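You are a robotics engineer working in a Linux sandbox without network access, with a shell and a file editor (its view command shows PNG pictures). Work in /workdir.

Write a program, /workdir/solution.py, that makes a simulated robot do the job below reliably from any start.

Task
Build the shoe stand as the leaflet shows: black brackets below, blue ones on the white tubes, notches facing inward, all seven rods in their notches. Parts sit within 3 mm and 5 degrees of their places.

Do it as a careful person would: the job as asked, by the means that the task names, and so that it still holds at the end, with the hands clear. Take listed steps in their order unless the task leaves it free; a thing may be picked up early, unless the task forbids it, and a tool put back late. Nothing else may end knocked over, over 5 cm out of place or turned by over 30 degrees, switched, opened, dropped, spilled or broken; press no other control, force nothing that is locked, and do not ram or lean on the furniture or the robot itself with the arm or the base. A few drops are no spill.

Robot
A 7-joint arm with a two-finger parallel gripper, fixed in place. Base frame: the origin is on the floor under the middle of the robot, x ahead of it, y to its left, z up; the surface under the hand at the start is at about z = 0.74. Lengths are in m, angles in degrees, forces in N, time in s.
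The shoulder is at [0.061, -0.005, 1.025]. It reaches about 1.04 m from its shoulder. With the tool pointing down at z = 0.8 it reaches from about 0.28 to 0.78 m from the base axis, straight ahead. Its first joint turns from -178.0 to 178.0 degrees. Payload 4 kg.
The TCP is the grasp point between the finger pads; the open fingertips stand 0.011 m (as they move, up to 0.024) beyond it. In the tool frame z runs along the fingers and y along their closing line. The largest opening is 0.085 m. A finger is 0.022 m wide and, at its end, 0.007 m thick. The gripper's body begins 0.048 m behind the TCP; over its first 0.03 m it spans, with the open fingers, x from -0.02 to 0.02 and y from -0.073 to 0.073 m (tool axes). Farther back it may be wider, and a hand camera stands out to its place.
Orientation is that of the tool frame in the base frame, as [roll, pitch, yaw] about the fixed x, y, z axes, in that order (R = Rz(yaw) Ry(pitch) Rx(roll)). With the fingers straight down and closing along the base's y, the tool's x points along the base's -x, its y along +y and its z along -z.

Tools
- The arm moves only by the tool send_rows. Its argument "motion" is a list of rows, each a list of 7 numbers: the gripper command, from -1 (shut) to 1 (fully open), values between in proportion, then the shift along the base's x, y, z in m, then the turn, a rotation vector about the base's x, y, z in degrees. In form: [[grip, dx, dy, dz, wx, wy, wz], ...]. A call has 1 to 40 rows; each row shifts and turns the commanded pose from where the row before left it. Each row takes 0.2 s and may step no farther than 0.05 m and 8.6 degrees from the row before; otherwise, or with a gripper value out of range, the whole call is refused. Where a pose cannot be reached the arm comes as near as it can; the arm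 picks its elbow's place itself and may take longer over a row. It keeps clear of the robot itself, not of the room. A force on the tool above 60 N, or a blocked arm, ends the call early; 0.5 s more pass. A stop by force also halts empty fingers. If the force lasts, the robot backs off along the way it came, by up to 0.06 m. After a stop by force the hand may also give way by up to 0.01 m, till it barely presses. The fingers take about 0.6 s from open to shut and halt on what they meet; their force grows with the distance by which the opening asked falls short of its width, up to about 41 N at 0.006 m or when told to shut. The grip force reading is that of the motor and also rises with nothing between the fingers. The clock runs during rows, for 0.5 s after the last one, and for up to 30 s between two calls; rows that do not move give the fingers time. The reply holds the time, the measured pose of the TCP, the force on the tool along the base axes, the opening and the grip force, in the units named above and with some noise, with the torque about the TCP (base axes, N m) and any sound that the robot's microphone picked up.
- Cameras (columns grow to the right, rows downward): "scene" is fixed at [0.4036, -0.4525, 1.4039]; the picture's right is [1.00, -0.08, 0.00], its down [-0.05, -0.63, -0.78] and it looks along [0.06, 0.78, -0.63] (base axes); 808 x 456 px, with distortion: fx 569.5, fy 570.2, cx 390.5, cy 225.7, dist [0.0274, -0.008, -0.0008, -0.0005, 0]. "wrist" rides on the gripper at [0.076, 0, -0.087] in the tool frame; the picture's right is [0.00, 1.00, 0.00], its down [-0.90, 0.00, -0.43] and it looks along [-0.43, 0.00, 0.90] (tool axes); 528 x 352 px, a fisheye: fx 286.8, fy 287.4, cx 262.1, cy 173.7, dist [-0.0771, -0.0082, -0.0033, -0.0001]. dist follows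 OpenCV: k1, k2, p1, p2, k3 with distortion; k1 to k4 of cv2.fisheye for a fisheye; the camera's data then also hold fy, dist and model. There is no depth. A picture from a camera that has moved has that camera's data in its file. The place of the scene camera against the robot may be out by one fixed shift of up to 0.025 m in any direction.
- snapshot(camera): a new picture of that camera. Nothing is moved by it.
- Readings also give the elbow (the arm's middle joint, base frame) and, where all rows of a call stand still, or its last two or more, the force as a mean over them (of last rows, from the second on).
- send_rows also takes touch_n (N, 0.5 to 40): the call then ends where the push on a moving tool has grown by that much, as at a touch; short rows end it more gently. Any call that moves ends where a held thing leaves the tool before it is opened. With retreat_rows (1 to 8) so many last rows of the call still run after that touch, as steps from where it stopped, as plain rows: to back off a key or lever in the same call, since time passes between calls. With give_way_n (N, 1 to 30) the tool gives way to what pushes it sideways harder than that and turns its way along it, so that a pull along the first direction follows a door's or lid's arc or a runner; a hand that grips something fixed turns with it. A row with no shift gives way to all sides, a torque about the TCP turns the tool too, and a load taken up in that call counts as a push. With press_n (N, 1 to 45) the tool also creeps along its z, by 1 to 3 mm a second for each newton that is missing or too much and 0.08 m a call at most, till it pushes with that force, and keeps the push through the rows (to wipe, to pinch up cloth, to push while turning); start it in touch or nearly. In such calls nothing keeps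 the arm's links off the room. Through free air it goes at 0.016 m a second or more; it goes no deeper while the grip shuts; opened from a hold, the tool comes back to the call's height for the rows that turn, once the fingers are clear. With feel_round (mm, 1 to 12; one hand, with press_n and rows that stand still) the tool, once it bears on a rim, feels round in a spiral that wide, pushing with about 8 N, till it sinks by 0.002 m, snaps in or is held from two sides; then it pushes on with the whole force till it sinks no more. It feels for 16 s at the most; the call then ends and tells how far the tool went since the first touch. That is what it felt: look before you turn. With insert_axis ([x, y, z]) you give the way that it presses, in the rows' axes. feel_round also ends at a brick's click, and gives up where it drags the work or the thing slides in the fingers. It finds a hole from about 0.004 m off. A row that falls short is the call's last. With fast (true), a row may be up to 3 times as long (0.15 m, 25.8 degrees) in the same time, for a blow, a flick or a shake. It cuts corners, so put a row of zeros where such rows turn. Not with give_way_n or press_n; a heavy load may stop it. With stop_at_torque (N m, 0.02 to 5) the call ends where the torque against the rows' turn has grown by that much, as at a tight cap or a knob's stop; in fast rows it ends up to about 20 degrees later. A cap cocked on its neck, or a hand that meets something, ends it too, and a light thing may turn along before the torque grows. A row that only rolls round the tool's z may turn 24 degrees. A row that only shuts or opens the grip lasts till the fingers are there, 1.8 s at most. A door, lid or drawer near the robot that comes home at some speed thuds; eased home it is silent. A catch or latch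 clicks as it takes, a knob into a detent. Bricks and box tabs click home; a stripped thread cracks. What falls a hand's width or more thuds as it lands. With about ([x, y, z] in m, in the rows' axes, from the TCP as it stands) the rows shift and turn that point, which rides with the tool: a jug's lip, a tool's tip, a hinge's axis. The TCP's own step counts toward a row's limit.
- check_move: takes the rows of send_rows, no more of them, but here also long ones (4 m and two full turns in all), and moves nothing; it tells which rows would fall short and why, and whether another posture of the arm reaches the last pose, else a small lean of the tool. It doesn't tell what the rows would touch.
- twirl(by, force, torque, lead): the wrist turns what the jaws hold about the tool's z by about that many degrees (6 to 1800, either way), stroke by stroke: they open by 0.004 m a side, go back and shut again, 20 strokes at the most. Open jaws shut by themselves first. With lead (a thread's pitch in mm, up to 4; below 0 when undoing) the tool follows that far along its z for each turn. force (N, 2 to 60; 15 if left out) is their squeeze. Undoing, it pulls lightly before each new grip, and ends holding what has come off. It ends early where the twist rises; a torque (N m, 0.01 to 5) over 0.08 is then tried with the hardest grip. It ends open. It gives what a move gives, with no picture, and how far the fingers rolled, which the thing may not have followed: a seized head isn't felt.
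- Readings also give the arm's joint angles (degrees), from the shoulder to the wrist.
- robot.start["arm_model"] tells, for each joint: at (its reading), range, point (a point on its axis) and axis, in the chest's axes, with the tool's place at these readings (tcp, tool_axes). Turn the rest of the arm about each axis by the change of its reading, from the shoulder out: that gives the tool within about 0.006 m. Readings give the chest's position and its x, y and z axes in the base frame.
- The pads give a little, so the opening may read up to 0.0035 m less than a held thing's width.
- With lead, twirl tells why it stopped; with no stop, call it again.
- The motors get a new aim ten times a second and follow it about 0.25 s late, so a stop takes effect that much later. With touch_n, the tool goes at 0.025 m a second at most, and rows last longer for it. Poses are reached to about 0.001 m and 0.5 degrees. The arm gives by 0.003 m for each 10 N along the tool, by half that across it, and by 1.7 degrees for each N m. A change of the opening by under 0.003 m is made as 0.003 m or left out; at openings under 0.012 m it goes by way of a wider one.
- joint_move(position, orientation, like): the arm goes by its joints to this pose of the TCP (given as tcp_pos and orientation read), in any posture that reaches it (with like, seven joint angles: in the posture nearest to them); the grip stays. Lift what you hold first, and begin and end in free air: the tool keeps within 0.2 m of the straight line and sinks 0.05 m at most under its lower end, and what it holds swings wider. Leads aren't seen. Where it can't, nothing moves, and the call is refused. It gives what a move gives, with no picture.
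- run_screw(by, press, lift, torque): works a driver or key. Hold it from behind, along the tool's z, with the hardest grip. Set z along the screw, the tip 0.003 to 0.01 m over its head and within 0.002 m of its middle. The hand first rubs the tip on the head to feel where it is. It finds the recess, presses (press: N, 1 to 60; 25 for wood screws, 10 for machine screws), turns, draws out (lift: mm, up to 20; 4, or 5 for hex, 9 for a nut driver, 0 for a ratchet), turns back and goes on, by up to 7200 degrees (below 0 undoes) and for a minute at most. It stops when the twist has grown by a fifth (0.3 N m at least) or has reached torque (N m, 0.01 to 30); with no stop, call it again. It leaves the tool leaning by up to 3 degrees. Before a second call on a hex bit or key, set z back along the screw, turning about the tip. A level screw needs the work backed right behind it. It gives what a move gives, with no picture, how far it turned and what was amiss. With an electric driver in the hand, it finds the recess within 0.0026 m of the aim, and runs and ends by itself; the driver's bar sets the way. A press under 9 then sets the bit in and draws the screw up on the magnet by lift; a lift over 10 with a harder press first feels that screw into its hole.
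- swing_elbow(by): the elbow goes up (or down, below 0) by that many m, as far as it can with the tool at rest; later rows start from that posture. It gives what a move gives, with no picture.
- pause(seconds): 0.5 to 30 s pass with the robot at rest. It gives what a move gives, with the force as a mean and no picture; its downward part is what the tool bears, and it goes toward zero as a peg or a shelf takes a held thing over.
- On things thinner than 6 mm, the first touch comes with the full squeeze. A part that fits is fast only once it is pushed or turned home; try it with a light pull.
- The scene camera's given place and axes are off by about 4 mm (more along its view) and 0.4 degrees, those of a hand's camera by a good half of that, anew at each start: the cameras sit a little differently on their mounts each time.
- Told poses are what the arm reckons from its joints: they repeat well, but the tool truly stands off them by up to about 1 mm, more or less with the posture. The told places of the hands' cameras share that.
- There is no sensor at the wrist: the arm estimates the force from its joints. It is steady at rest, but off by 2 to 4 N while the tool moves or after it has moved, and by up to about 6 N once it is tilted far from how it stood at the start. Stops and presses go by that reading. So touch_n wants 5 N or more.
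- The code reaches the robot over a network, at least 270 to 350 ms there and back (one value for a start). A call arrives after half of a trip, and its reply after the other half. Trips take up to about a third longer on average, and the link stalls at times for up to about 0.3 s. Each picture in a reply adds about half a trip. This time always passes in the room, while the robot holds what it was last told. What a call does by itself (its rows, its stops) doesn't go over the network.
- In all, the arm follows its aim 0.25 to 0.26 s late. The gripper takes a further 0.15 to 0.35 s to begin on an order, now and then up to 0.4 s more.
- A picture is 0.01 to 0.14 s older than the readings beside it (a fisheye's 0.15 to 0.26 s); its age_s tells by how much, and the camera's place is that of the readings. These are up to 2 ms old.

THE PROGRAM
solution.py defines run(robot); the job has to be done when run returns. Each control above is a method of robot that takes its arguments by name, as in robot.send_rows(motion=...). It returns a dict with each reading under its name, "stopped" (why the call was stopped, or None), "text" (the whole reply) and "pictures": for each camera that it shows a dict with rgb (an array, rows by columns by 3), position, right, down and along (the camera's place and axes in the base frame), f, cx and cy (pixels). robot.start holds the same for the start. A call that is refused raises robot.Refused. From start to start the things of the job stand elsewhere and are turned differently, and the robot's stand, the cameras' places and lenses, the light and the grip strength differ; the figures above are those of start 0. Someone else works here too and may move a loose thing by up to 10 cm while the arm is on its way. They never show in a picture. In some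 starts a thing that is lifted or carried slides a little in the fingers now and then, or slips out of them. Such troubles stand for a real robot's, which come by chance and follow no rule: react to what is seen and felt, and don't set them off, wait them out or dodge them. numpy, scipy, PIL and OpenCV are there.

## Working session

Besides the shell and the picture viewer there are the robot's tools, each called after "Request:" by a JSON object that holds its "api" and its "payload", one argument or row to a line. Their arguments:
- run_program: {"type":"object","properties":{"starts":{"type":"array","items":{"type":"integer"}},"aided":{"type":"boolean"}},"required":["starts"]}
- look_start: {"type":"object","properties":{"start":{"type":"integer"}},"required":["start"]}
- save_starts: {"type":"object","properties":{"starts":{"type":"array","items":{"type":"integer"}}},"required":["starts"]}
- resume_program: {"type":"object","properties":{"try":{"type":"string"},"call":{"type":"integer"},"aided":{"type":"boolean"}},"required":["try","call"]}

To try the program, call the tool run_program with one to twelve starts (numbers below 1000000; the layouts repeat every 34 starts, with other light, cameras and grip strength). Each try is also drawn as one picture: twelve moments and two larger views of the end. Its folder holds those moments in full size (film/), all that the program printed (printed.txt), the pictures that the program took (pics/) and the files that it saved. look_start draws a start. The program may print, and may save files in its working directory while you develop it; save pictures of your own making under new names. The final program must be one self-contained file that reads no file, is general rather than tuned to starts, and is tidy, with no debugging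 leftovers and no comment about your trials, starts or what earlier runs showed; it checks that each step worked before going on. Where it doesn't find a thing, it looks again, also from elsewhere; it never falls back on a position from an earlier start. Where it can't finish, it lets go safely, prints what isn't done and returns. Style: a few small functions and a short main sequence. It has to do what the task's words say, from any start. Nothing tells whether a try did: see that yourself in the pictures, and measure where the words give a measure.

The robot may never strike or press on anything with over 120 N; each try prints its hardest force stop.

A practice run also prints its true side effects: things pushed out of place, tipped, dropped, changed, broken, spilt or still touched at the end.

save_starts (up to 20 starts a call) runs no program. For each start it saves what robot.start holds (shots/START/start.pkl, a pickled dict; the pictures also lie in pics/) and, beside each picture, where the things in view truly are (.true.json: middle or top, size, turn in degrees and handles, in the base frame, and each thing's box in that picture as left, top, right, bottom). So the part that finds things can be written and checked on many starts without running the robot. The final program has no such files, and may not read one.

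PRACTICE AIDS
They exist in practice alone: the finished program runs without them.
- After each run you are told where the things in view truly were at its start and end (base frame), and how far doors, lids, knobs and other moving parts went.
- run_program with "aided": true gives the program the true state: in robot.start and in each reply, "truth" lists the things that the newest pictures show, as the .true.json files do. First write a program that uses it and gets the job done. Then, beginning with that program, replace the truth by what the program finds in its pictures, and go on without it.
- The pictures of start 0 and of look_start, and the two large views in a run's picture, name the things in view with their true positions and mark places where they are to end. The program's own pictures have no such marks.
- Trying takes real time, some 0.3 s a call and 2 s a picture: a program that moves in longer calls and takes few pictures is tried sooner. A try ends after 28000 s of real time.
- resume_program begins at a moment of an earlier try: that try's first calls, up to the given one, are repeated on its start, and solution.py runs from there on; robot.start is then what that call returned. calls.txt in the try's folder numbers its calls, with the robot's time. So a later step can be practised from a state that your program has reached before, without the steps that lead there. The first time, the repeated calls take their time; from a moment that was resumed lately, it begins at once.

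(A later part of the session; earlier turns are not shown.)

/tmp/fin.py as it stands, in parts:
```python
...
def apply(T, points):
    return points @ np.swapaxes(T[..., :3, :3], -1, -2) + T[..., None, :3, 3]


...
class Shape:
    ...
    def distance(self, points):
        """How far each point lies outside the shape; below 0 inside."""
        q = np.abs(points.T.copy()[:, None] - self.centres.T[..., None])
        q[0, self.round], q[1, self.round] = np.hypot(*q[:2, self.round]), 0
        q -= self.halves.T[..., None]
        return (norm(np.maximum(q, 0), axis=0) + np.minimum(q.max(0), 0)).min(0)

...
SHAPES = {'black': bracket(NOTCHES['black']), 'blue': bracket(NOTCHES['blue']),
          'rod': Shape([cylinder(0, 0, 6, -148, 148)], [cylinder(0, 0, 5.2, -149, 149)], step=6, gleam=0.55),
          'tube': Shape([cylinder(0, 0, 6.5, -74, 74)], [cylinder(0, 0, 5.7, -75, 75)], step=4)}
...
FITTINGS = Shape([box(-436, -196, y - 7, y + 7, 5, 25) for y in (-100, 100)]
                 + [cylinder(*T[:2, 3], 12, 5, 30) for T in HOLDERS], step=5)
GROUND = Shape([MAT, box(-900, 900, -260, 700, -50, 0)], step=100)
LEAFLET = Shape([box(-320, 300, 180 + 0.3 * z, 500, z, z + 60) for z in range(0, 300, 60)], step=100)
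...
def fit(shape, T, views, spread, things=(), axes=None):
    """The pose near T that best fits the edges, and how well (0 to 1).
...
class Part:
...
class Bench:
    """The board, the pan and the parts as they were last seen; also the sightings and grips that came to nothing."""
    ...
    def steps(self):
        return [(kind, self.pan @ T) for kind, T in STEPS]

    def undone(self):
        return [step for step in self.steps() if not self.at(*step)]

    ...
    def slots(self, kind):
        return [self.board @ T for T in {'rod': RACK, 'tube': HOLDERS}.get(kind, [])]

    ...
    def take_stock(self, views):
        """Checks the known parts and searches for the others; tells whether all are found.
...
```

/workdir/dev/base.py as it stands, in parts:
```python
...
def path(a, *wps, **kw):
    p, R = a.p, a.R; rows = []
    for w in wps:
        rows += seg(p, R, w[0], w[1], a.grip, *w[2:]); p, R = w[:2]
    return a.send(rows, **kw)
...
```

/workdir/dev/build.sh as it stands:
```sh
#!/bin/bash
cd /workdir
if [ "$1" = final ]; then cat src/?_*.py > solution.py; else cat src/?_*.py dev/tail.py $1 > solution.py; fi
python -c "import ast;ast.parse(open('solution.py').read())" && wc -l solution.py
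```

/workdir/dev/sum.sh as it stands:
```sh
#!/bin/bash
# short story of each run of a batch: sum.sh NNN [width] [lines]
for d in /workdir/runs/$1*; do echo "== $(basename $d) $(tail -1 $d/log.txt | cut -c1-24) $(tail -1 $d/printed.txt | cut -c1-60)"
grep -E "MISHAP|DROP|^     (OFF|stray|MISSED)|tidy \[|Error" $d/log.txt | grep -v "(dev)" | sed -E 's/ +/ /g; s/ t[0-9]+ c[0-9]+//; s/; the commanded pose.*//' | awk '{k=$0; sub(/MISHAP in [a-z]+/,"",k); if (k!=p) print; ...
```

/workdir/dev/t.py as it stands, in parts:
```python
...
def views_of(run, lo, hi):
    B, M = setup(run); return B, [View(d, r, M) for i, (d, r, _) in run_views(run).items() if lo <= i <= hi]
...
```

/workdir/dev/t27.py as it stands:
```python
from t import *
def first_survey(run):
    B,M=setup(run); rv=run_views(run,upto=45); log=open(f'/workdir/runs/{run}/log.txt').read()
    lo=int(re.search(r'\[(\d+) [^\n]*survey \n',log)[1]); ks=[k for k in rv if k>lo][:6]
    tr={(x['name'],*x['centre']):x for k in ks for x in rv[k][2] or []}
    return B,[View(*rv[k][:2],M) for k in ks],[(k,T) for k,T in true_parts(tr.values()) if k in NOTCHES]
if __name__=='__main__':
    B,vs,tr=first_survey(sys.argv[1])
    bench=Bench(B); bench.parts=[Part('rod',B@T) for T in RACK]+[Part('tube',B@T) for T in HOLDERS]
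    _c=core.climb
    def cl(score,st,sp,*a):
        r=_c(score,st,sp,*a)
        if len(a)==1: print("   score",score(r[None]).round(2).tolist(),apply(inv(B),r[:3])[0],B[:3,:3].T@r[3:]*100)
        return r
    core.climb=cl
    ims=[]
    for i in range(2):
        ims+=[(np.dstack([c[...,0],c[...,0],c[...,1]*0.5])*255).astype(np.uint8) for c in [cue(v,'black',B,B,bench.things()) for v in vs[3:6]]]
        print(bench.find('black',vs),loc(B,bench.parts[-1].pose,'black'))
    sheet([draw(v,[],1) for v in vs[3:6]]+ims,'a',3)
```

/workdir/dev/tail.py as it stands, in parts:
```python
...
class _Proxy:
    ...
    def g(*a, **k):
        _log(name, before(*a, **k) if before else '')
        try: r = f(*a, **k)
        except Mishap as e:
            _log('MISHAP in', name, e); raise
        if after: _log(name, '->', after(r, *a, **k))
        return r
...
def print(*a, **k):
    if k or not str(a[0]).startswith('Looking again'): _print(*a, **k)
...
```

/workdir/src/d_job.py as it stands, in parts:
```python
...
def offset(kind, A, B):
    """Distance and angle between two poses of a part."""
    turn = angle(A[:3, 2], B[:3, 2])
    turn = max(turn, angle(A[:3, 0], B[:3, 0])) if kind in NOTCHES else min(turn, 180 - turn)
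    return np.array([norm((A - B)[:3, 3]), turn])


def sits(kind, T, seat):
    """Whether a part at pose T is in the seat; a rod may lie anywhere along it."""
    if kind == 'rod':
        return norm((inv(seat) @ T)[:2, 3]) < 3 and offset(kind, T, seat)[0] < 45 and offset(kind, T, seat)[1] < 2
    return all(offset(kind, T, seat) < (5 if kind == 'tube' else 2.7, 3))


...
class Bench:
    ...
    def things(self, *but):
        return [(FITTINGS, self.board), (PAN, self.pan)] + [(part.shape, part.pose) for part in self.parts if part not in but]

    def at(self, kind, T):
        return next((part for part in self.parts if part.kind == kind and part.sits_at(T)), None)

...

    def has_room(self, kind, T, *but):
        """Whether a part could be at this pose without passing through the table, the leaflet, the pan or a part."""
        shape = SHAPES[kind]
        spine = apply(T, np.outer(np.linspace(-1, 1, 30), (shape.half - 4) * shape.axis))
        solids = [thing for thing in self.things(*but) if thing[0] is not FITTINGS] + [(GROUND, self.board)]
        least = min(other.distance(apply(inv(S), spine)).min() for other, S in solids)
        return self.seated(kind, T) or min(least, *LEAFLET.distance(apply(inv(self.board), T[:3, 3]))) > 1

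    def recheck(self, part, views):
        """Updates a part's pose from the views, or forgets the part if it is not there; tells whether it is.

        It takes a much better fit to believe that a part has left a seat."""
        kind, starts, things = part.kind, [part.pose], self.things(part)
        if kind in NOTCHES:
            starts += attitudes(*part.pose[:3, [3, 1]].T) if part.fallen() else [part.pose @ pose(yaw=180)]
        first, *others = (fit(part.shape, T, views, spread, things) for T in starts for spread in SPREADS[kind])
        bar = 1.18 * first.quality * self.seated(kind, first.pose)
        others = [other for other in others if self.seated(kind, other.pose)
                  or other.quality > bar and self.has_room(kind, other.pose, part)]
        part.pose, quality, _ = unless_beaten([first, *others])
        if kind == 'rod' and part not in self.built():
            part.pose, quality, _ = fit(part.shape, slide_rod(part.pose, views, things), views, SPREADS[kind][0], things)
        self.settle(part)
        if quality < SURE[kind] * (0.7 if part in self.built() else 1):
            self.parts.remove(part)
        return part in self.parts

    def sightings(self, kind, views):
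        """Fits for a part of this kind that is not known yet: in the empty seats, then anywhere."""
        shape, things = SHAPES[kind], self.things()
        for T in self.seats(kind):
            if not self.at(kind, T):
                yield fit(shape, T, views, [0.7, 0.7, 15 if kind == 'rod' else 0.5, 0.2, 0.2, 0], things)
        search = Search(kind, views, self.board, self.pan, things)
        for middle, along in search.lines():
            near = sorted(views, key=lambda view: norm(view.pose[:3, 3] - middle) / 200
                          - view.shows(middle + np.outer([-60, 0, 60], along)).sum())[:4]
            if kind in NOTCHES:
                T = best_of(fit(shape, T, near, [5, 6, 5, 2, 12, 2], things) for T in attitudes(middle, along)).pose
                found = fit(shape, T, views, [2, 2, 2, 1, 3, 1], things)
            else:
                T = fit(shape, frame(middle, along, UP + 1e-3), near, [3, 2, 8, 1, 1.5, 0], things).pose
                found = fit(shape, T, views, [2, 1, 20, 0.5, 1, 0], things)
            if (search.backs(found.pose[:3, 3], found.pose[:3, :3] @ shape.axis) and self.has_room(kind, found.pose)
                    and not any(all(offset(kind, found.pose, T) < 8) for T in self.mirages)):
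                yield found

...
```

```bash
cd /workdir; cat src/?_*.py > /tmp/fin.py; python - <<'E'
import ast,collections,re
s=open('/tmp/fin.py').read(); t=ast.parse(s)
names=collections.Counter()
for n in ast.walk(t):
    if isinstance(n,ast.Name) and isinstance(n.ctx,ast.Load): names[n.id]+=1
    if isinstance(n,ast.Attribute) and isinstance(n.ctx,ast.Load): names[n.attr]+=1
for n in ast.walk(t):
    if isinstance(n,(ast.FunctionDef,ast.ClassDef)) and not names[n.name]: print('unused def',n.name)
    if isinstance(n,ast.Name) and isinstance(n.ctx,ast.Store) and not names[n.id] and n.id!='_': print('unused var',n.id,n.lineno)
    if isinstance(n,ast.Attribute) and isinstance(n.ctx,ast.Store) and not names[n.attr]: print('unused attr',n.attr,n.lineno)
    if isinstance(n,ast.FunctionDef):
        used={m.id for m in ast.walk(n) if isinstance(m,ast.Name) and isinstance(m.ctx,ast.Load)}
        for a in n.args.args:
            if a.arg not in used and a.arg!='self': print('unused arg',n.name,a.arg)
        for m in ast.walk(n):
            if isinstance(m,ast.Name) and isinstance(m.ctx,ast.Store) and m.id not in used and m.id!='_': print('unused local',n.name,m.id)
L=sorted(((n.end_lineno-n.lineno+1,n.name) for n in ast.walk(t) if isinstance(n,ast.FunctionDef)),reverse=True)
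print(len(L),L[:8]); print('max line',max(map(len,s.split('\n'))), 'lines>130',sum(len(l)>130 for l in s.split('\n')))
print([l.strip() for l in s.split('\n') if re.search(r'open\(|truth|pickle|print\(',l)])
E
python -m pyflakes /tmp/fin.py 2>&1 | head
```

```text
unused def run
unused def __init__
unused def __init__
unused def __init__
unused def __init__
unused def __init__
unused def __init__
unused def __init__
unused def __init__
123 [(22, 'place'), (21, 'spot_board'), (19, 'sightings'), (19, 'rests'), (19, 'lines'), (18, 'transfer'), (18, 'recheck'), (18, 'cue')]
max line 136 lines>130 5
["print(f'Looking again: {mishap}')", "print(f'Stopped: {reason}')", 'print(f\'Not done: {", ".join(undone)}\' if undone else \'The shoe stand is built.\')']
python3.13: No module named pyflakes
```

```bash
cd /workdir; f(){ sed -E 's/ +/ /g; s/ t[0-9]+ c[0-9]+//; s/; the commanded.*//; s/ cost.*//; s/moved \[[^]]*\]//' | cut -c1-110; }; awk -F'[[ ]' '$2==28' runs/023_start104/log.txt | grep -E "fit rod 6 v \[-2[1-9]" | f | head -16; awk -F'[[ ]' '($2>=69 && $2<=73) || ($2>=88 && $2<=98) || ($2>=113 && $2<=123)' runs/023_start104/log.txt | f | head -40; grep -n "def calls\|def setup\|def views\|def sheet" -A6 dev/t.py | head -50
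```

```text
[28] fit rod 6 v [-219.1 -0.1 23.9] ax[-89.9 90.1]  q 0.58 s 460 
[28] fit rod 6 v [-218.9 -0.1 24.4] ax[-89.9 90.1]  q 0.58 s 465 
[28] fit rod 6 v [-218.9 -0.1 24.6] ax[-89.9 90. ]  q 0.58 s 464 
[28] fit rod 6 v [-218.9 -0.1 24.6] ax[-89.9 90. ]  q 0.58 s 464 
[28] fit rod 6 v [-218.9 -0.1 24.6] ax[-89.9 90. ]  q 0.58 s 465 
[28] fit rod 6 v [-250.9 -0.3 23.9] ax[-90. 90.]  q 0.59 s 454 
[28] fit rod 6 v [-250.6 -0.3 24.5] ax[-90. 90.1]  q 0.59 s 459 
[28] fit rod 6 v [-250.5 -0.3 24.7] ax[-90. 90.1]  q 0.59 s 459 
[28] fit rod 6 v [-250.4 -0.3 24.8] ax[-90. 90.1]  q 0.59 s 458 
[28] fit rod 6 v [-250.5 -0.3 24.7] ax[-90. 90.1]  q 0.59 s 459 
[28] fit rod 6 v [-250.7 -10.9 22.6] ax[-89.9 90.1]  q 0.45 s 112 
[28] fit rod 6 v [-251.4 -11. 23.6] ax[-89.8 90.2]  q 0.59 s 219 
[28] fit rod 6 v [-251.6 -10.4 24.2] ax[-89.8 89.8]  q 0.63 s 289 
[28] fit rod 6 v [-251.2 -0.4 24.3] ax[-90.2 90.1]  q 0.62 s 427 
[28] fit rod 6 v [-249.7 -0.3 24.5] ax[-89.9 90.2]  q 0.51 s 137 
[28] fit rod 6 v [-251.2 -11.5 22.6] ax[-90. 90.1]  q 0.40 s 87 
[73] fit rod 2 v [-251.1 -0.4 24.3] ax[-89.9 90.1]  q 0.64 s 75 
[73] fit rod 2 v [-251.2 4. 24.3] ax[-89.9 90.3]  q 0.59 s 56 
[73] fit rod 2 v [-251. 2.5 22. ] ax[-90.3 92.7]  q 0.63 s 125 
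[73] fit rod 2 v [-251.3 0.1 24.1] ax[-90.3 89.8]  q 0.51 s 59 
[73] pick rod [-252. 0.1 22. ] ax[-90. 90.]
[92] fit rod 2 v [-252.1 -0.4 24.4] ax[-89.8 90.1]  q 0.02 s -27 
[92] fit rod 2 v [-252.7 5.9 22.7] ax[-89.8 89.9]  q 0.08 s -10 
[92] fit rod 2 v [-283.4 5.6 23.1] ax[-89.9 89.7]  q 0.59 s 101 
[92] fit rod 2 v [-283.4 -0.2 23.2] ax[-89.9 89.8]  q 0.63 s 94 
[98] fit rod 2 v [-219.4 -0.1 22.1] ax[-90.1 90.1]  q 0.54 s 122 
[98] fit rod 2 v [-219.3 4.8 21.8] ax[-90.2 90.8]  q 0.56 s 126 
[98] fit rod 2 v [-219.3 4.5 20.2] ax[-90.2 91.9]  q 0.56 s 126 
[98] fit rod 2 v [-219.3 -0.1 22.3] ax[-90.2 90.2]  q 0.54 s 123 
[98] pick rod [-220. -0.1 22. ] ax[-90. 90.]
[117] fit rod 2 v [-252.5 0.7 22.6] ax[-90. 90.]  q 0.02 s -30 
[117] fit rod 2 v [-264. 3.7 22.9] ax[-88.3 91.4]  q 0.13 s 3 
[117] fit rod 2 v [-282.9 5.6 21.9] ax[-89.7 89.7]  q 0.63 s 98 
[117] fit rod 2 v [-283. -0.4 22. ] ax[-89.8 89.7]  q 0.55 s 57 
[123] fit rod 2 v [-283.3 0.1 22. ] ax[-90.1 90.1]  q 0.63 s 101 
[123] fit rod 2 v [-285.1 3.1 17. ] ax[-91.2 89.7]  q 0.42 s 32 
[123] fit rod 2 v [-282.9 2.5 18.3] ax[-90.6 89.7]  q 0.59 s 72 
[123] fit rod 2 v [-283.4 0.3 21.9] ax[-90.1 90. ]  q 0.63 s 87 
[123] pick rod [-284. 0.3 22. ] ax[-90. 90.]
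41:def sheet(ims, name, cols=2):
42-    h, w = max(i.shape[0] for i in ims), max(i.shape[1] for i in ims)
43-    ims = [cv2.copyMakeBorder(i, 0, h - i.shape[0], 0, w - i.shape[1], 0) for i in ims]
44-    while len(ims) % cols: ims.append(ims[0] * 0)
45-    cv2.imwrite('/workdir/v/' + name + '.png', np.vstack([np.hstack(ims[i:i + cols]) for i in range(0, len(ims), cols)]))
46-def campose(d):
47-    T = np.eye(4); T[:3] = np.c_[d['right'], d['down'], d['along'], np.multiply(d['position'], 1000)]; return T
--
59:def calls(run): return pickle.load(open(f'/workdir/runs/{run}/calls.pkl', 'rb'))
60-def run_views(run, mount=np.eye(4), upto=10**9):
61-    """{call number: (data, readings, truth)} of the wrist pictures"""
62-    start, cs = calls(run); last = start; out = {}
63-    for i, (name, kw, r) in enumerate(cs[:upto]):
64-        if name == 'snapshot':
65-            if 'wrist' in r['pictures']: out[i + 1] = (r['pictures']['wrist'], last, r.get('truth'))
--
69:def setup(run):
70-    """board, mount as the run found them"""
71-    m = re.search(r'find_board -> \[(.*?)\] mount \[(.*?)\]', open(f'/workdir/runs/{run}/log.txt').read())
72-    return nudge(np.array(m[1].split(), float)), nudge(np.array(m[2].split(','), float))
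73:def views_of(run, lo, hi):
74-    B, M = setup(run); return B, [View(d, r, M) for i, (d, r, _) in run_views(run).items() if lo <= i <= hi]
75-def loc(B, T, kind):
76-    L = inv(B) @ T
77-    if kind in ('rod', 'tube'): return f'{L[:3, 3]} ax{np.array([bearing(L[:, 2]), angle(L[:3, 2], UP)])}'
78-    return f'{L[:3, 3]} rpy{Rotation.from_matrix(L[:3, :3]).as_euler("xyz", degrees=True)}'
```

```bash
cd /workdir; python - <<'E'
import glob,re,numpy as np
np.set_printoptions(precision=1,suppress=True,linewidth=200)
for d in sorted(glob.glob('runs/02[123]_*')+glob.glob('runs/018_*')):
    L=open(d+'/log.txt').read()
    m=re.search(r'find_board -> .* mount (\[.*\])',L)
    if not m: continue
    a=L[:L.index('survey ->')]
    f=np.array([[float(x) for x in g.split()] for g in re.findall(r'fit rod 6 v \[(.*?)\]',a)])
    t=np.array([[float(x) for x in g.split()] for g in re.findall(r'fit tube 6 v \[(.*?)\]',a)])
    b=np.array([[float(x) for x in g.split()] for g in re.findall(r'fit black 6 v \[(.*?)\]',a)])
    du=(f[:,0]+220+16)%32-16
    print(d[5:],m[1],'rod n',len(f),'du %.1f z %.1f max %.1f'%(np.median(du),np.median(f[:,2]),np.percentile(f[:,2],90)),'tube z %.1f'%np.median(t[:,2]),'black z %.1f'%np.median(b[:,2]))
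E
grep -E "\] (survey|MISHAP|pick rod)" runs/023_start104/log.txt | cut -c1-70 | tail -9
```

```text
018_start34 [3.03, 1.42, -0.07, 0.24, 0.03, 0.1] rod n 35 du 0.3 z 23.0 max 23.3 tube z 81.2 black z 33.7
018_start46 [1.86, 1.28, 0.31, 0.13, 0.14, -0.09] rod n 35 du 0.5 z 22.8 max 23.2 tube z 80.9 black z 34.0
018_start57 [-1.04, 4.18, 0.86, 0.33, -0.07, -0.16] rod n 35 du 1.0 z 23.1 max 23.6 tube z 81.3 black z 35.5
018_start59 [1.06, 0.06, -1.83, 0.22, 0.01, 0.03] rod n 35 du 1.3 z 23.7 max 23.9 tube z 81.2 black z 35.2
018_start60 [1.19, 0.54, 0.51, -0.13, 0.14, 0.1] rod n 35 du -0.3 z 23.1 max 23.4 tube z 80.7 black z 32.7
018_start62 [0.3, 3.46, 2.14, -0.25, 0.09, -0.18] rod n 35 du 0.3 z 23.0 max 23.5 tube z 80.7 black z 33.6
018_start63 [0.18, -1.42, 0.72, 0.05, 0.09, 0.02] rod n 35 du 0.3 z 23.0 max 23.2 tube z 81.0 black z 34.3
018_start65 [0.39, 1.26, 0.69, 0.05, 0.08, 0.03] rod n 35 du 0.5 z 23.1 max 23.4 tube z 80.9 black z 34.0
018_start66 [2.5, 1.96, -2.43, -0.34, 0.04, 0.02] rod n 35 du 0.5 z 24.0 max 24.5 tube z 80.8 black z 33.5
018_start67 [-0.37, -0.92, 0.46, 0.16, 0.02, -0.24] rod n 35 du 0.1 z 22.9 max 23.0 tube z 81.0 black z 33.2
021_start58 [-0.54, -0.08, -7.48, -0.22, 0.07, -0.13] rod n 35 du 0.2 z 22.9 max 23.5 tube z 80.6 black z 34.2
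021_start69 [-1.07, -1.91, 2.29, 0.09, 0.22, 0.06] rod n 35 du 0.0 z 23.3 max 23.9 tube z 80.6 black z 33.5
021_start71 [-1.4, -0.58, -1.7, 0.04, -0.06, 0.11] rod n 35 du 0.6 z 23.1 max 23.5 tube z 80.7 black z 33.3
021_start80 [-0.43, 0.68, 1.15, -0.05, -0.15, -0.04] rod n 35 du 1.0 z 23.4 max 23.9 tube z 81.2 black z 35.0
021_start93 [-1.95, 0.47, -1.84, 0.01, -0.04, -0.05] rod n 35 du 0.7 z 23.5 max 23.8 tube z 80.9 black z 34.5
021_start94 [-0.76, 1.38, -1.47, 0.05, -0.25, 0.01] rod n 35 du 0.4 z 23.2 max 23.5 tube z 80.8 black z 34.8
022_start38 [0.58, 2.27, -0.5, -0.39, 0.17, -0.15] rod n 35 du 0.4 z 23.6 max 23.9 tube z 80.9 black z 33.7
022_start39 [1.74, -2.05, 6.1, 0.18, -0.01, 0.09] rod n 35 du 0.4 z 23.1 max 23.5 tube z 80.7 black z 34.5
022_start41 [-1.84, 1.11, 1.69, -0.11, -0.11, 0.01] rod n 35 du 0.5 z 23.0 max 23.4 tube z 80.8 black z 34.3
022_start71 [-1.86, 0.39, -1.38, 0.13, -0.01, 0.14] rod n 35 du 0.7 z 23.2 max 23.5 tube z 81.0 black z 33.5
022_start92 [0.89, 0.36, -3.06, 0.06, 0.15, 0.19] rod n 35 du -0.1 z 22.8 max 23.5 tube z 80.8 black z 33.6
023_start100 [-1.58, -0.7, 1.32, 0.13, 0.04, -0.19] rod n 35 du -0.3 z 23.0 max 23.3 tube z 80.5 black z 34.0
023_start101 [-0.06, -0.43, 0.58, 0.02, -0.04, -0.06] rod n 35 du 0.1 z 23.5 max 23.7 tube z 80.5 black z 33.3
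023_start102 [1.17, 1.36, 0.36, 0.08, 0.12, 0.12] rod n 35 du 0.5 z 23.2 max 23.4 tube z 80.9 black z 33.5
023_start103 [-0.45, -0.89, 1.0, -0.23, -0.11, -0.18] rod n 35 du 0.3 z 23.6 max 23.9 tube z 81.2 black z 34.2
023_start104 [-0.47, -0.25, -1.52, 0.07, 0.38, 0.19] rod n 35 du 1.4 z 24.3 max 24.7 tube z 80.9 black z 33.9
023_start106 [-1.22, -0.08, 0.98, -0.32, 0.37, 0.27] rod n 35 du -0.1 z 22.8 max 23.0 tube z 80.9 black z 33.8
023_start107 [-0.71, -0.67, 1.58, -0.03, 0.14, -0.05] rod n 35 du 0.1 z 22.3 max 22.5 tube z 81.0 black z 33.4
023_start109 [-1.38, -1.34, -2.91, -0.19, -0.12, -0.1] rod n 35 du 0.2 z 24.9 max 27.1 tube z 81.2 black z 33.8
023_start125 [1.42, -0.67, 1.83, 0.05, 0.17, 0.05] rod n 35 du 0.5 z 23.4 max 23.8 tube z 80.9 black z 33.6
023_start127 [1.5, 1.89, 0.01, -0.17, 0.26, 0.15] rod n 35 du 0.0 z 22.7 max 23.4 tube z 80.9 black z 34.2
023_start128 [-1.51, -0.27, 6.71, 0.07, 0.07, -0.13] rod n 35 du -0.5 z 21.7 max 22.7 tube z 81.0 black z 33.2
023_start130 [-0.2, 1.41, -4.15, 0.15, -0.1, 0.07] rod n 35 du 0.2 z 23.2 max 23.3 tube z 80.8 black z 32.7
[274 t498 c56] survey -> 15 parts, undone 4 pan [0.4 0.8 0. ] rpy[0. 0
[279 t514 c56] pick rod [-316.     0.3   22. ] ax[-90.  90.] cost 0.0 
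[299 t553 c58] survey 
[313 t572 c65] survey -> 15 parts, undone 3 pan [0.4 0.8 0. ] rpy[0. 0
[318 t588 c65] pick rod [-348.     0.3   22. ] ax[-90.  90.] cost 0.0 
[337 t623 c67] pick rod [-380.     0.5   22. ] ax[-90.  90.] cost 0.0 
[356 t657 c68] pick rod [-412.     0.7   22. ] ax[-90.  90.] cost 0.0 
[370 t682 c69] survey 
[383 t701 c74] survey -> 15 parts, undone 0 pan [0.4 0.8 0. ] rpy[0. 0
```

```bash
cd /workdir; python - <<'E'
p='src/d_job.py'; s=open(p).read()
def rep(a,b):
    global s
    assert s.count(a)==1,a
    s=s.replace(a,b)
rep("""    \"\"\"Whether a part at pose T is in the seat; a rod may lie anywhere along it.\"\"\"
    if kind == 'rod':
        return norm((inv(seat) @ T)[:2, 3]) < 3 and offset(kind, T, seat)[0] < 45 and offset(kind, T, seat)[1] < 2
""","""    \"\"\"Whether a part at pose T is in the seat; a rod may lie anywhere along it, and its shine blurs its height.\"\"\"
    if kind == 'rod':
        return norm((inv(seat) @ T)[:2, 3] / (5, 3)) < 1 and all(offset(kind, T, seat) < (45, 2))
""")
old=s[s.index("    def has_room(self"):s.index("    def recheck(self")]
rep(old,'''    def has_room(self, kind, T, *but):
        """Whether a part could be at this pose without passing through something; in a seat, through one of its kind."""
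        shape, seated = SHAPES[kind], self.seated(kind, T)
        spine = apply(T, np.outer(np.linspace(-1, 1, 30), (shape.half - 4) * shape.axis))
        return LEAFLET.distance(apply(inv(self.board), T[:3, 3])).min() > 1 and all(
            other.distance(apply(inv(S), spine)).min() > 1 for other, S in self.things(*but) + [(GROUND, self.board)]
            if other is shape or not seated and other is not FITTINGS)

''')
rep("""        others = [other for other in others if self.seated(kind, other.pose)
                  or other.quality > bar and self.has_room(kind, other.pose, part)]
""","""        others = [other for other in others
                  if (self.seated(kind, other.pose) or other.quality > bar) and self.has_room(kind, other.pose, part)]
""")
rep("""            if not self.at(kind, T):
                yield fit(""","""            if not self.at(kind, T) and self.has_room(kind, T):
                yield fit(""")
open(p,'w').write(s)
E
cat dev/t28.py; nproc
```

```text
from t27 import *
# first surveys of many runs: all four brackets found, with the right colour and facing?
for run in sys.argv[1:]:
    B,vs,tr=first_survey(run); t=time.time()
    bench=Bench(B); ok=bench.take_stock(vs); out=[]
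    for p in bench.parts:
        if p.kind in NOTCHES:
            k,T=min(tr,key=lambda x:norm((x[1]-p.pose)[:3,3])); q=fit(p.shape,p.pose,vs,[.1]*6,bench.things(p)).quality
            S=Search(p.kind,vs,B,B,bench.things(p)); other=Search('blue' if p.kind=='black' else 'black',vs,B,B,bench.things(p)); r=np.r_[p.pose[:3,3],p.pose[:3,1]][None]
            out.append(f"{p.kind}{'' if k==p.kind else '!!'} {offset(k,T,p.pose)} q{q:.2f} e{S.score(r)[0]:.2f}/{other.score(r)[0]:.2f}")
    print(run,ok,f'{time.time()-t:.0f}s',' | '.join(out))
2
```

```bash
cd /workdir/dev; cat > t40.py <<'E'
from t import *
import re, os
for d in sorted(glob.glob('/workdir/runs/023_*'))[int(sys.argv[1])::2]:
    run=os.path.basename(d); L=open(d+'/log.txt').read()
    a=[int(x) for x in re.findall(r'\[(\d+) t\d+ c\d+\] survey \n',L)]; b=[int(x) for x in re.findall(r'\[(\d+) t\d+ c\d+\] survey ->',L)]
    B,vs=views_of(run,a[0]+1,b[0]); bench=Bench(B); t=time.time(); ok=bench.take_stock(vs)
    first=[sum(bench.at(k,T) is not None for T in bench.slots(k)) for k in ('rod','tube')]
    B,vs=views_of(run,a[-1]+1,b[-1]); bench=Bench(B); bench.parts=[Part(k,T) for k,T in bench.steps()]
    ok2=bench.take_stock(vs)
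    print(run,ok,first,'end',ok2,len(bench.undone()),f'{time.time()-t:.0f}s',flush=True)
E
python t40.py 0 > /tmp/a.txt 2>&1 & sleep 2; python t40.py 1 > /tmp/b.txt 2>&1; wait; cat /tmp/a.txt /tmp/b.txt
```

```text
023_start100 True [7, 4] end True 0 43s
023_start102 True [7, 4] end True 0 46s
023_start104 True [7, 4] end True 0 63s
023_start107 True [7, 4] end True 0 45s
023_start125 True [7, 4] end True 0 53s
023_start128 True [7, 4] end True 0 30s
023_start101 True [7, 4] end True 0 49s
023_start103 True [7, 4] end True 0 46s
023_start106 True [7, 4] end True 0 43s
023_start109 True [7, 4] end True 0 44s
023_start127 True [7, 4] end True 0 40s
023_start130 True [7, 4] end True 0 42s
```

```bash
cd /workdir; cat dev/exp3.py; dev/build.sh dev/exp3.py
```

```text
DROP = 0.2
1250 solution.py
```

Request:
{"api": "run_program", "payload": {
  "starts": [38,104,109,127,93,58],
  "aided": true
}}

```text
start 38: the program ran to its end; ended at 1065 s after 474 calls; force stops 0; side effects: sr post3 on the floor; picture: runs/024_start38/film.png
truly, at the start (base frame, m): lower bracket middle [0.387, 0.242, 0.774], turned -45.0 degrees; lower bracket middle [0.427, 0.202, 0.774], turned 135.0 degrees; shelf rod middle [0.103, 0.59, 0.762], turned 45.0 degrees; shelf rod middle [0.08, 0.613, 0.762], turned 45.0 degrees; shelf rod middle [0.057, 0.636, 0.762], turned 45.0 degrees; upright tube middle [0.508, 0.362, 0.821], turned -45.0 degrees; upright tube middle [0.547, 0.322, 0.821], turned -45.0 degrees; upright tube middle [0.587, 0.283, 0.821], turned -45.0 degrees; upright tube middle [0.626, 0.243, 0.821], turned -45.0 degrees; upper bracket middle [0.467, 0.163, 0.774], turned -45.0 degrees; upper bracket middle [0.521, 0.103, 0.774], turned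 -31.0 degrees; shelf rod middle [0.035, 0.658, 0.762], turned 45.0 degrees; shelf rod middle [0.012, 0.681, 0.762], turned 45.0 degrees; shelf rod middle [-0.011, 0.704, 0.762], turned 45.0 degrees; shelf rod middle [-0.033, 0.726, 0.762], turned 45.0 degrees; base pan middle [0.283, 0.46, 0.76], turned -45.0 degrees
truly, at the end (base frame, m): lower bracket middle [0.18, 0.562, 0.778], turned -45.0 degrees; lower bracket middle [0.385, 0.357, 0.778], turned 135.0 degrees; shelf rod middle [0.32, 0.496, 0.786], turned 135.0 degrees; shelf rod middle [0.284, 0.459, 0.786], turned 135.0 degrees; shelf rod middle [0.246, 0.422, 0.786], turned 135.0 degrees; upright tube middle [0.244, 0.626, 0.855], turned -15.0 degrees; upright tube middle [0.117, 0.498, 0.855], turned 15.0 degrees; upright tube middle [0.346, -0.13, 0.007], turned 18.0 degrees; upright tube middle [0.321, 0.293, 0.855], turned -123.0 degrees; upper bracket middle [0.467, 0.163, 0.774], turned -45.0 degrees; upper bracket middle [0.521, 0.103, 0.774], turned -31.0 degrees; shelf rod middle [0.035, 0.658, 0.762], turned 45.0 degrees; shelf rod middle [0.012, 0.681, 0.762], turned 45.0 degrees; shelf rod middle [-0.011, 0.704, 0.762], turned 45.0 degrees; shelf rod middle [-0.033, 0.726, 0.762], turned 45.0 degrees
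Not done: tube, blue, blue, rod, rod, rod, rod

start 104: the program ran to its end; ended at 722 s after 391 calls; force stops 0; side effects: none; picture: runs/024_start104/film.png
truly, at the start (base frame, m): lower bracket middle [0.494, 0.206, 0.774], turned -45.0 degrees; lower bracket middle [0.533, 0.167, 0.774], turned 135.0 degrees; shelf rod middle [0.209, 0.555, 0.762], turned 45.0 degrees; shelf rod middle [0.186, 0.578, 0.762], turned 45.0 degrees; shelf rod middle [0.163, 0.6, 0.762], turned 45.0 degrees; upright tube middle [0.614, 0.327, 0.821], turned -45.0 degrees; upright tube middle [0.653, 0.287, 0.821], turned -45.0 degrees; upright tube middle [0.693, 0.247, 0.821], turned -45.0 degrees; upright tube middle [0.733, 0.208, 0.821], turned -45.0 degrees; upper bracket middle [0.573, 0.127, 0.774], turned -45.0 degrees; upper bracket middle [0.637, 0.09, 0.774], turned -55.0 degrees; shelf rod middle [0.141, 0.623, 0.762], turned 45.0 degrees; shelf rod middle [0.118, 0.646, 0.762], turned 45.0 degrees; shelf rod middle [0.095, 0.668, 0.762], turned 45.0 degrees; shelf rod middle [0.073, 0.691, 0.762], turned 45.0 degrees; shoe stand kit board middle [0.364, 0.4, 0.755], turned -45.0 degrees
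truly, at the end (base frame, m): lower bracket middle [0.286, 0.527, 0.778], turned -45.0 degrees; lower bracket middle [0.49, 0.322, 0.778], turned 135.0 degrees; shelf rod middle [0.425, 0.462, 0.786], turned 135.0 degrees; shelf rod middle [0.389, 0.424, 0.786], turned 135.0 degrees; shelf rod middle [0.352, 0.388, 0.786], turned 135.0 degrees; upright tube middle [0.349, 0.591, 0.855], turned -15.0 degrees; upright tube middle [0.222, 0.463, 0.855], turned -15.0 degrees; upright tube middle [0.427, 0.259, 0.855], turned -44.0 degrees; upright tube middle [0.554, 0.386, 0.855], turned -44.0 degrees; upper bracket middle [0.286, 0.527, 0.932], turned -45.0 degrees; upper bracket middle [0.491, 0.322, 0.932], turned 135.0 degrees; shelf rod middle [0.43, 0.467, 0.94], turned 135.0 degrees; shelf rod middle [0.403, 0.439, 0.94], turned 135.0 degrees; shelf rod middle [0.374, 0.41, 0.94], turned 135.0 degrees; shelf rod middle [0.346, 0.383, 0.94], turned 135.0 degrees
The shoe stand is built.

start 109: the program ran to its end; ended at 964 s after 492 calls; force stops 0; side effects: none; picture: runs/024_start109/film.png
truly, at the start (base frame, m): lower bracket middle [0.529, 0.1, 0.774], turned -45.0 degrees; lower bracket middle [0.569, 0.061, 0.774], turned 135.0 degrees; shelf rod middle [0.244, 0.449, 0.762], turned 45.0 degrees; shelf rod middle [0.221, 0.472, 0.762], turned 45.0 degrees; shelf rod middle [0.199, 0.494, 0.762], turned 45.0 degrees; upright tube middle [0.649, 0.221, 0.821], turned -45.0 degrees; upright tube middle [0.689, 0.181, 0.821], turned -45.0 degrees; upright tube middle [0.728, 0.141, 0.821], turned -45.0 degrees; upright tube middle [0.768, 0.102, 0.821], turned -45.0 degrees; upper bracket middle [0.608, 0.021, 0.774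], turned -45.0 degrees; upper bracket middle [0.673, -0.025, 0.774], turned -42.0 degrees; shelf rod middle [0.176, 0.517, 0.762], turned 45.0 degrees; shelf rod middle [0.153, 0.54, 0.762], turned 45.0 degrees; shelf rod middle [0.131, 0.562, 0.762], turned 45.0 degrees; shelf rod middle [0.108, 0.585, 0.762], turned 45.0 degrees; shoe stand kit board middle [0.4, 0.293, 0.755], turned -45.0 degrees
truly, at the end (base frame, m): lower bracket middle [0.322, 0.421, 0.778], turned -45.0 degrees; lower bracket middle [0.527, 0.215, 0.778], turned 135.0 degrees; shelf rod middle [0.461, 0.355, 0.786], turned -45.0 degrees; shelf rod middle [0.423, 0.319, 0.786], turned -45.0 degrees; shelf rod middle [0.388, 0.281, 0.786], turned -45.0 degrees; upright tube middle [0.385, 0.485, 0.855], turned -15.0 degrees; upright tube middle [0.258, 0.358, 0.855], turned -87.0 degrees; upright tube middle [0.463, 0.152, 0.855], turned -15.0 degrees; upright tube middle [0.59, 0.279, 0.855], turned -15.0 degrees; upper bracket middle [0.322, 0.422, 0.932], turned -45.0 degrees; upper bracket middle [0.527, 0.215, 0.932], turned 135.0 degrees; shelf rod middle [0.466, 0.362, 0.94], turned -45.0 degrees; shelf rod middle [0.438, 0.334, 0.94], turned -45.0 degrees; shelf rod middle [0.409, 0.304, 0.94], turned -45.0 degrees; shelf rod middle [0.381, 0.277, 0.94], turned -45.0 degrees
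The shoe stand is built.

start 127: the program ran to its end; ended at 674 s after 373 calls; force stops 0; side effects: none; picture: runs/024_start127/film.png
truly, at the start (base frame, m): lower bracket middle [0.395, -0.153, 0.774], turned -90.0 degrees; lower bracket middle [0.395, -0.209, 0.774], turned 90.0 degrees; shelf rod middle [0.44, 0.295, 0.762], turned 0.0 degrees; shelf rod middle [0.44, 0.327, 0.762], turned 0.0 degrees; shelf rod middle [0.44, 0.359, 0.762], turned 0.0 degrees; upright tube middle [0.565, -0.153, 0.821], turned -90.0 degrees; upright tube middle [0.565, -0.209, 0.821], turned -90.0 degrees; upright tube middle [0.565, -0.265, 0.821], turned -90.0 degrees; upright tube middle [0.565, -0.321, 0.821], turned -90.0 degrees; upper bracket middle [0.395, -0.265, 0.774], turned -90.0 degrees; upper bracket middle [0.415, -0.364, 0.771], turned -61.0 degrees; shelf rod middle [0.44, 0.391, 0.762], turned 0.0 degrees; shelf rod middle [0.44, 0.423, 0.762], turned 0.0 degrees; shelf rod middle [0.44, 0.455, 0.762], turned 0.0 degrees; shelf rod middle [0.44, 0.487, 0.762], turned 0.0 degrees; base pan middle [0.475, 0.075, 0.76], turned -90.0 degrees
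truly, at the end (base frame, m): lower bracket middle [0.476, 0.219, 0.778], turned -90.0 degrees; lower bracket middle [0.475, -0.071, 0.778], turned 90.0 degrees; shelf rod middle [0.527, 0.075, 0.786], turned 90.0 degrees; shelf rod middle [0.475, 0.075, 0.786], turned 90.0 degrees; shelf rod middle [0.423, 0.074, 0.786], turned 90.0 degrees; upright tube middle [0.565, 0.22, 0.855], turned -30.0 degrees; upright tube middle [0.385, 0.219, 0.855], turned -30.0 degrees; upright tube middle [0.385, -0.07, 0.855], turned -60.0 degrees; upright tube middle [0.565, -0.071, 0.855], turned -60.0 degrees; upper bracket middle [0.475, 0.22, 0.932], turned -90.0 degrees; upper bracket middle [0.475, -0.071, 0.932], turned 90.0 degrees; shelf rod middle [0.535, 0.075, 0.94], turned 90.0 degrees; shelf rod middle [0.495, 0.073, 0.94], turned 90.0 degrees; shelf rod middle [0.455, 0.075, 0.94], turned 90.0 degrees; shelf rod middle [0.415, 0.074, 0.94], turned 90.0 degrees
The shoe stand is built.

start 93: the program ran to its end; ended at 896 s after 484 calls; force stops 0; side effects: none; picture: runs/024_start93/film.png
truly, at the start (base frame, m): lower bracket middle [0.395, -0.153, 0.774], turned -90.0 degrees; lower bracket middle [0.395, -0.209, 0.774], turned 90.0 degrees; shelf rod middle [0.44, 0.295, 0.762], turned 0.0 degrees; shelf rod middle [0.44, 0.327, 0.762], turned 0.0 degrees; shelf rod middle [0.44, 0.359, 0.762], turned 0.0 degrees; upright tube middle [0.565, -0.153, 0.821], turned -90.0 degrees; upright tube middle [0.565, -0.209, 0.821], turned -90.0 degrees; upright tube middle [0.565, -0.265, 0.821], turned -90.0 degrees; upright tube middle [0.565, -0.321, 0.821], turned -90.0 degrees; upper bracket middle [0.395, -0.265, 0.774],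 turned -90.0 degrees; upper bracket middle [0.415, -0.364, 0.771], turned -61.0 degrees; shelf rod middle [0.44, 0.391, 0.762], turned 0.0 degrees; shelf rod middle [0.44, 0.423, 0.762], turned 0.0 degrees; shelf rod middle [0.44, 0.455, 0.762], turned 0.0 degrees; shelf rod middle [0.44, 0.487, 0.762], turned 0.0 degrees
truly, at the end (base frame, m): lower bracket middle [0.475, 0.221, 0.778], turned -90.0 degrees; lower bracket middle [0.475, -0.069, 0.778], turned 90.0 degrees; shelf rod middle [0.527, 0.077, 0.786], turned 90.0 degrees; shelf rod middle [0.475, 0.077, 0.786], turned 90.0 degrees; shelf rod middle [0.423, 0.077, 0.786], turned 90.0 degrees; upright tube middle [0.565, 0.221, 0.855], turned -30.0 degrees; upright tube middle [0.385, 0.222, 0.855], turned -30.0 degrees; upright tube middle [0.385, -0.069, 0.855], turned -60.0 degrees; upright tube middle [0.565, -0.069, 0.855], turned -49.0 degrees; upper bracket middle [0.475, 0.222, 0.932], turned -90.0 degrees; upper bracket middle [0.475, -0.069, 0.932], turned 90.0 degrees; shelf rod middle [0.535, 0.076, 0.94], turned 90.0 degrees; shelf rod middle [0.495, 0.077, 0.94], turned 90.0 degrees; shelf rod middle [0.455, 0.076, 0.94], turned 90.0 degrees; shelf rod middle [0.414, 0.077, 0.94], turned 90.0 degrees
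The shoe stand is built.

start 58: the program ran to its end; ended at 734 s after 393 calls; force stops 0; side effects: none; picture: runs/024_start58/film.png
truly, at the start (base frame, m): lower bracket middle [0.395, -0.303, 0.774], turned -90.0 degrees; lower bracket middle [0.395, -0.359, 0.774], turned 90.0 degrees; shelf rod middle [0.44, 0.145, 0.762], turned 0.0 degrees; shelf rod middle [0.44, 0.177, 0.762], turned 0.0 degrees; shelf rod middle [0.44, 0.209, 0.762], turned 0.0 degrees; upright tube middle [0.565, -0.303, 0.821], turned -90.0 degrees; upright tube middle [0.565, -0.359, 0.821], turned -90.0 degrees; upright tube middle [0.565, -0.415, 0.821], turned -90.0 degrees; upright tube middle [0.565, -0.471, 0.821], turned -90.0 degrees; upper bracket middle [0.395, -0.415, 0.774], turned -90.0 degrees; upper bracket middle [0.395, -0.471, 0.774], turned 90.0 degrees; shelf rod middle [0.44, 0.241, 0.762], turned 0.0 degrees; shelf rod middle [0.44, 0.273, 0.762], turned 0.0 degrees; shelf rod middle [0.44, 0.305, 0.762], turned 0.0 degrees; shelf rod middle [0.44, 0.337, 0.762], turned 0.0 degrees; shoe stand kit board middle [0.44, -0.075, 0.755], turned -90.0 degrees
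truly, at the end (base frame, m): lower bracket middle [0.476, 0.071, 0.778], turned -90.0 degrees; lower bracket middle [0.475, -0.219, 0.778], turned 90.0 degrees; shelf rod middle [0.527, -0.075, 0.786], turned -90.0 degrees; shelf rod middle [0.476, -0.074, 0.786], turned -90.0 degrees; shelf rod middle [0.423, -0.074, 0.786], turned -90.0 degrees; upright tube middle [0.566, 0.071, 0.855], turned -59.0 degrees; upright tube middle [0.385, 0.071, 0.855], turned -59.0 degrees; upright tube middle [0.385, -0.22, 0.855], turned -90.0 degrees; upright tube middle [0.565, -0.22, 0.855], turned -90.0 degrees; upper bracket middle [0.475, 0.071, 0.932], turned -90.0 degrees; upper bracket middle [0.475, -0.221, 0.932], turned 90.0 degrees; shelf rod middle [0.536, -0.075, 0.94], turned -90.0 degrees; shelf rod middle [0.495, -0.076, 0.94], turned -90.0 degrees; shelf rod middle [0.456, -0.076, 0.94], turned -90.0 degrees; shelf rod middle [0.416, -0.074, 0.94], turned -90.0 degrees
The shoe stand is built.
```

```bash
cd /workdir; dev/sum.sh 024_start38 150 22; for r in 104 109 127 93 58; do dev/sum.sh 024_start$r 110 30 | grep -E "==|DROP|MISHAP|MISSED|OFF" ; done
```

```text
== 024_start38 [473 t1064 c295] END Not done: tube, blue, blue, rod, rod, rod, rod
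[173] DROP at [145.1 -53.6 230.4] rpy[179.9 -20. 104.9]
 MISSED tube true [ 461.6 -337.4 -733.1] yaw 63 tilt 90
[210] MISHAP in place stopped in row 7: the held thing left the tool
 stray tube [265. -79.9 14.5] ax[-132.8 89.5] true [265. -81.5 12.9] yaw 137 tilt 90
 MISSED tube true [ 461.6 -337.4 -733.1] yaw 63 tilt 90
[235] tidy ['tube']
 MISSED tube true [ 461.6 -337.4 -733.1] yaw 63 tilt 90
 OFF tube [ 59.4 132.2 44.8] ax[-179.3 88.8] true [-145.2 124.8 115. ] yaw 30 tilt 0
 MISSED tube true [ 461.6 -337.4 -733.1] yaw 63 tilt 90
[336] tidy ['tube']
[341] tidy ['tube']
[350] MISHAP in pick the fingers missed the tube
 MISSED tube true [ 461.6 -337.4 -733.1] yaw 63 tilt 90
== 024_start104 [388 t722 c82] END The shoe stand is built.
[76] DROP at [-220.6 1.9 88.6] rpy[-179.9 -19.6 90.1]
[314] DROP at [-380.9 2.7 266.3] rpy[179.8 -19.8 90. ]
[340] DROP at [ -1.2 16. 266.4] rpy[-180. -20.2 -179.8]
== 024_start109 [489 t964 c87] END The shoe stand is built.
[155] DROP at [105.4 50.3 231. ] rpy[-180. -19.3 87.7]
[180] DROP at [ 1.2 -16.6 262.4] rpy[179.9 -19.7 -0.3]
[323] DROP at [-145. 34.3 258.8] rpy[-179.8 -19.7 89.7]
== 024_start127 [371 t673 c69] END The shoe stand is built.
[58] DROP at [179.4 14.4 105.4] rpy[179.9 -9.9 90.1]
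[146] DROP at [ -3.1 -16.3 113.1] rpy[180. -20.1 179.6]
== 024_start93 [481 t895 c103] END The shoe stand is built.
[79] MISHAP in pick stopped in row 4: the held thing left the tool
[108] DROP at [-76.1 59.8 138.8] rpy[-179.2 -15.2 149.8]
[271] DROP at [394.5 125. 196.2] rpy[-179.9 -19.8 59.9]
[336] DROP at [439.7 -24.4 259.1] rpy[-179.5 -18.1 -61.6]
== 024_start58 [391 t734 c69] END The shoe stand is built.
[38] DROP at [-144.9 35.2 104.5] rpy[-179.9 -10.1 90.1]
[321] DROP at [ 1.7 55.6 292.6] rpy[179.9 -20. -0.1]
```

```bash
cd /workdir; dev/build.sh final; cp solution.py dev/final_025.py; grep -n "#" solution.py | grep -v -- "-----"; tail -32 solution.py
```

```text
1150 solution.py
184:# The kit's board: origin on the table under its middle, x toward the brackets, y away from the robot.
185:# The base pan lies loose on it and has the same frame until it is moved.
200:# The leaflet's steps in their order, in the pan's frame.
602:# How far to search round a part's last pose, as shifts and turns along its own axes.
606:MAKESHIFT = 20  # grips that cost this much serve only to bring a fallen part to a rest
1009:    held = pose(miss[0, 3], 0, miss[2, 3], pitch=np.degrees(miss[0, 2])) @ inv(grip.tool)  # the pads square up the rest
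        arm.jaws(arm.width + 12)
    arm.send(glide(arm.pose, backed(arm.pose, HOVER), 20))


def build(arm, bench):
    """Takes the leaflet's steps in order; looks over the table anew after each mishap and at the end."""
    setbacks, fewest = 0, len(STEPS)
    while setbacks < 8:
        try:
            survey(arm, bench)
            if not bench.undone():
                return
            for _ in range(len(STEPS) + 5):
                if bench.undone():
                    advance(arm, bench)
        except Mishap as mishap:
            print(f'Looking again: {mishap}')
            let_go(arm)
        setbacks = 0 if len(bench.undone()) < fewest else setbacks + 1
        fewest = min(fewest, len(bench.undone()))


def run(robot):
    arm, bench = Arm(robot), Bench(np.eye(4))
    try:
        bench = Bench(find_board(arm))
        build(arm, bench)
    except (Mishap, robot.Refused) as reason:
        print(f'Stopped: {reason}')
        let_go(arm)
    undone = [kind for kind, _ in bench.undone()]
    print(f'Not done: {", ".join(undone)}' if undone else 'The shoe stand is built.')
```

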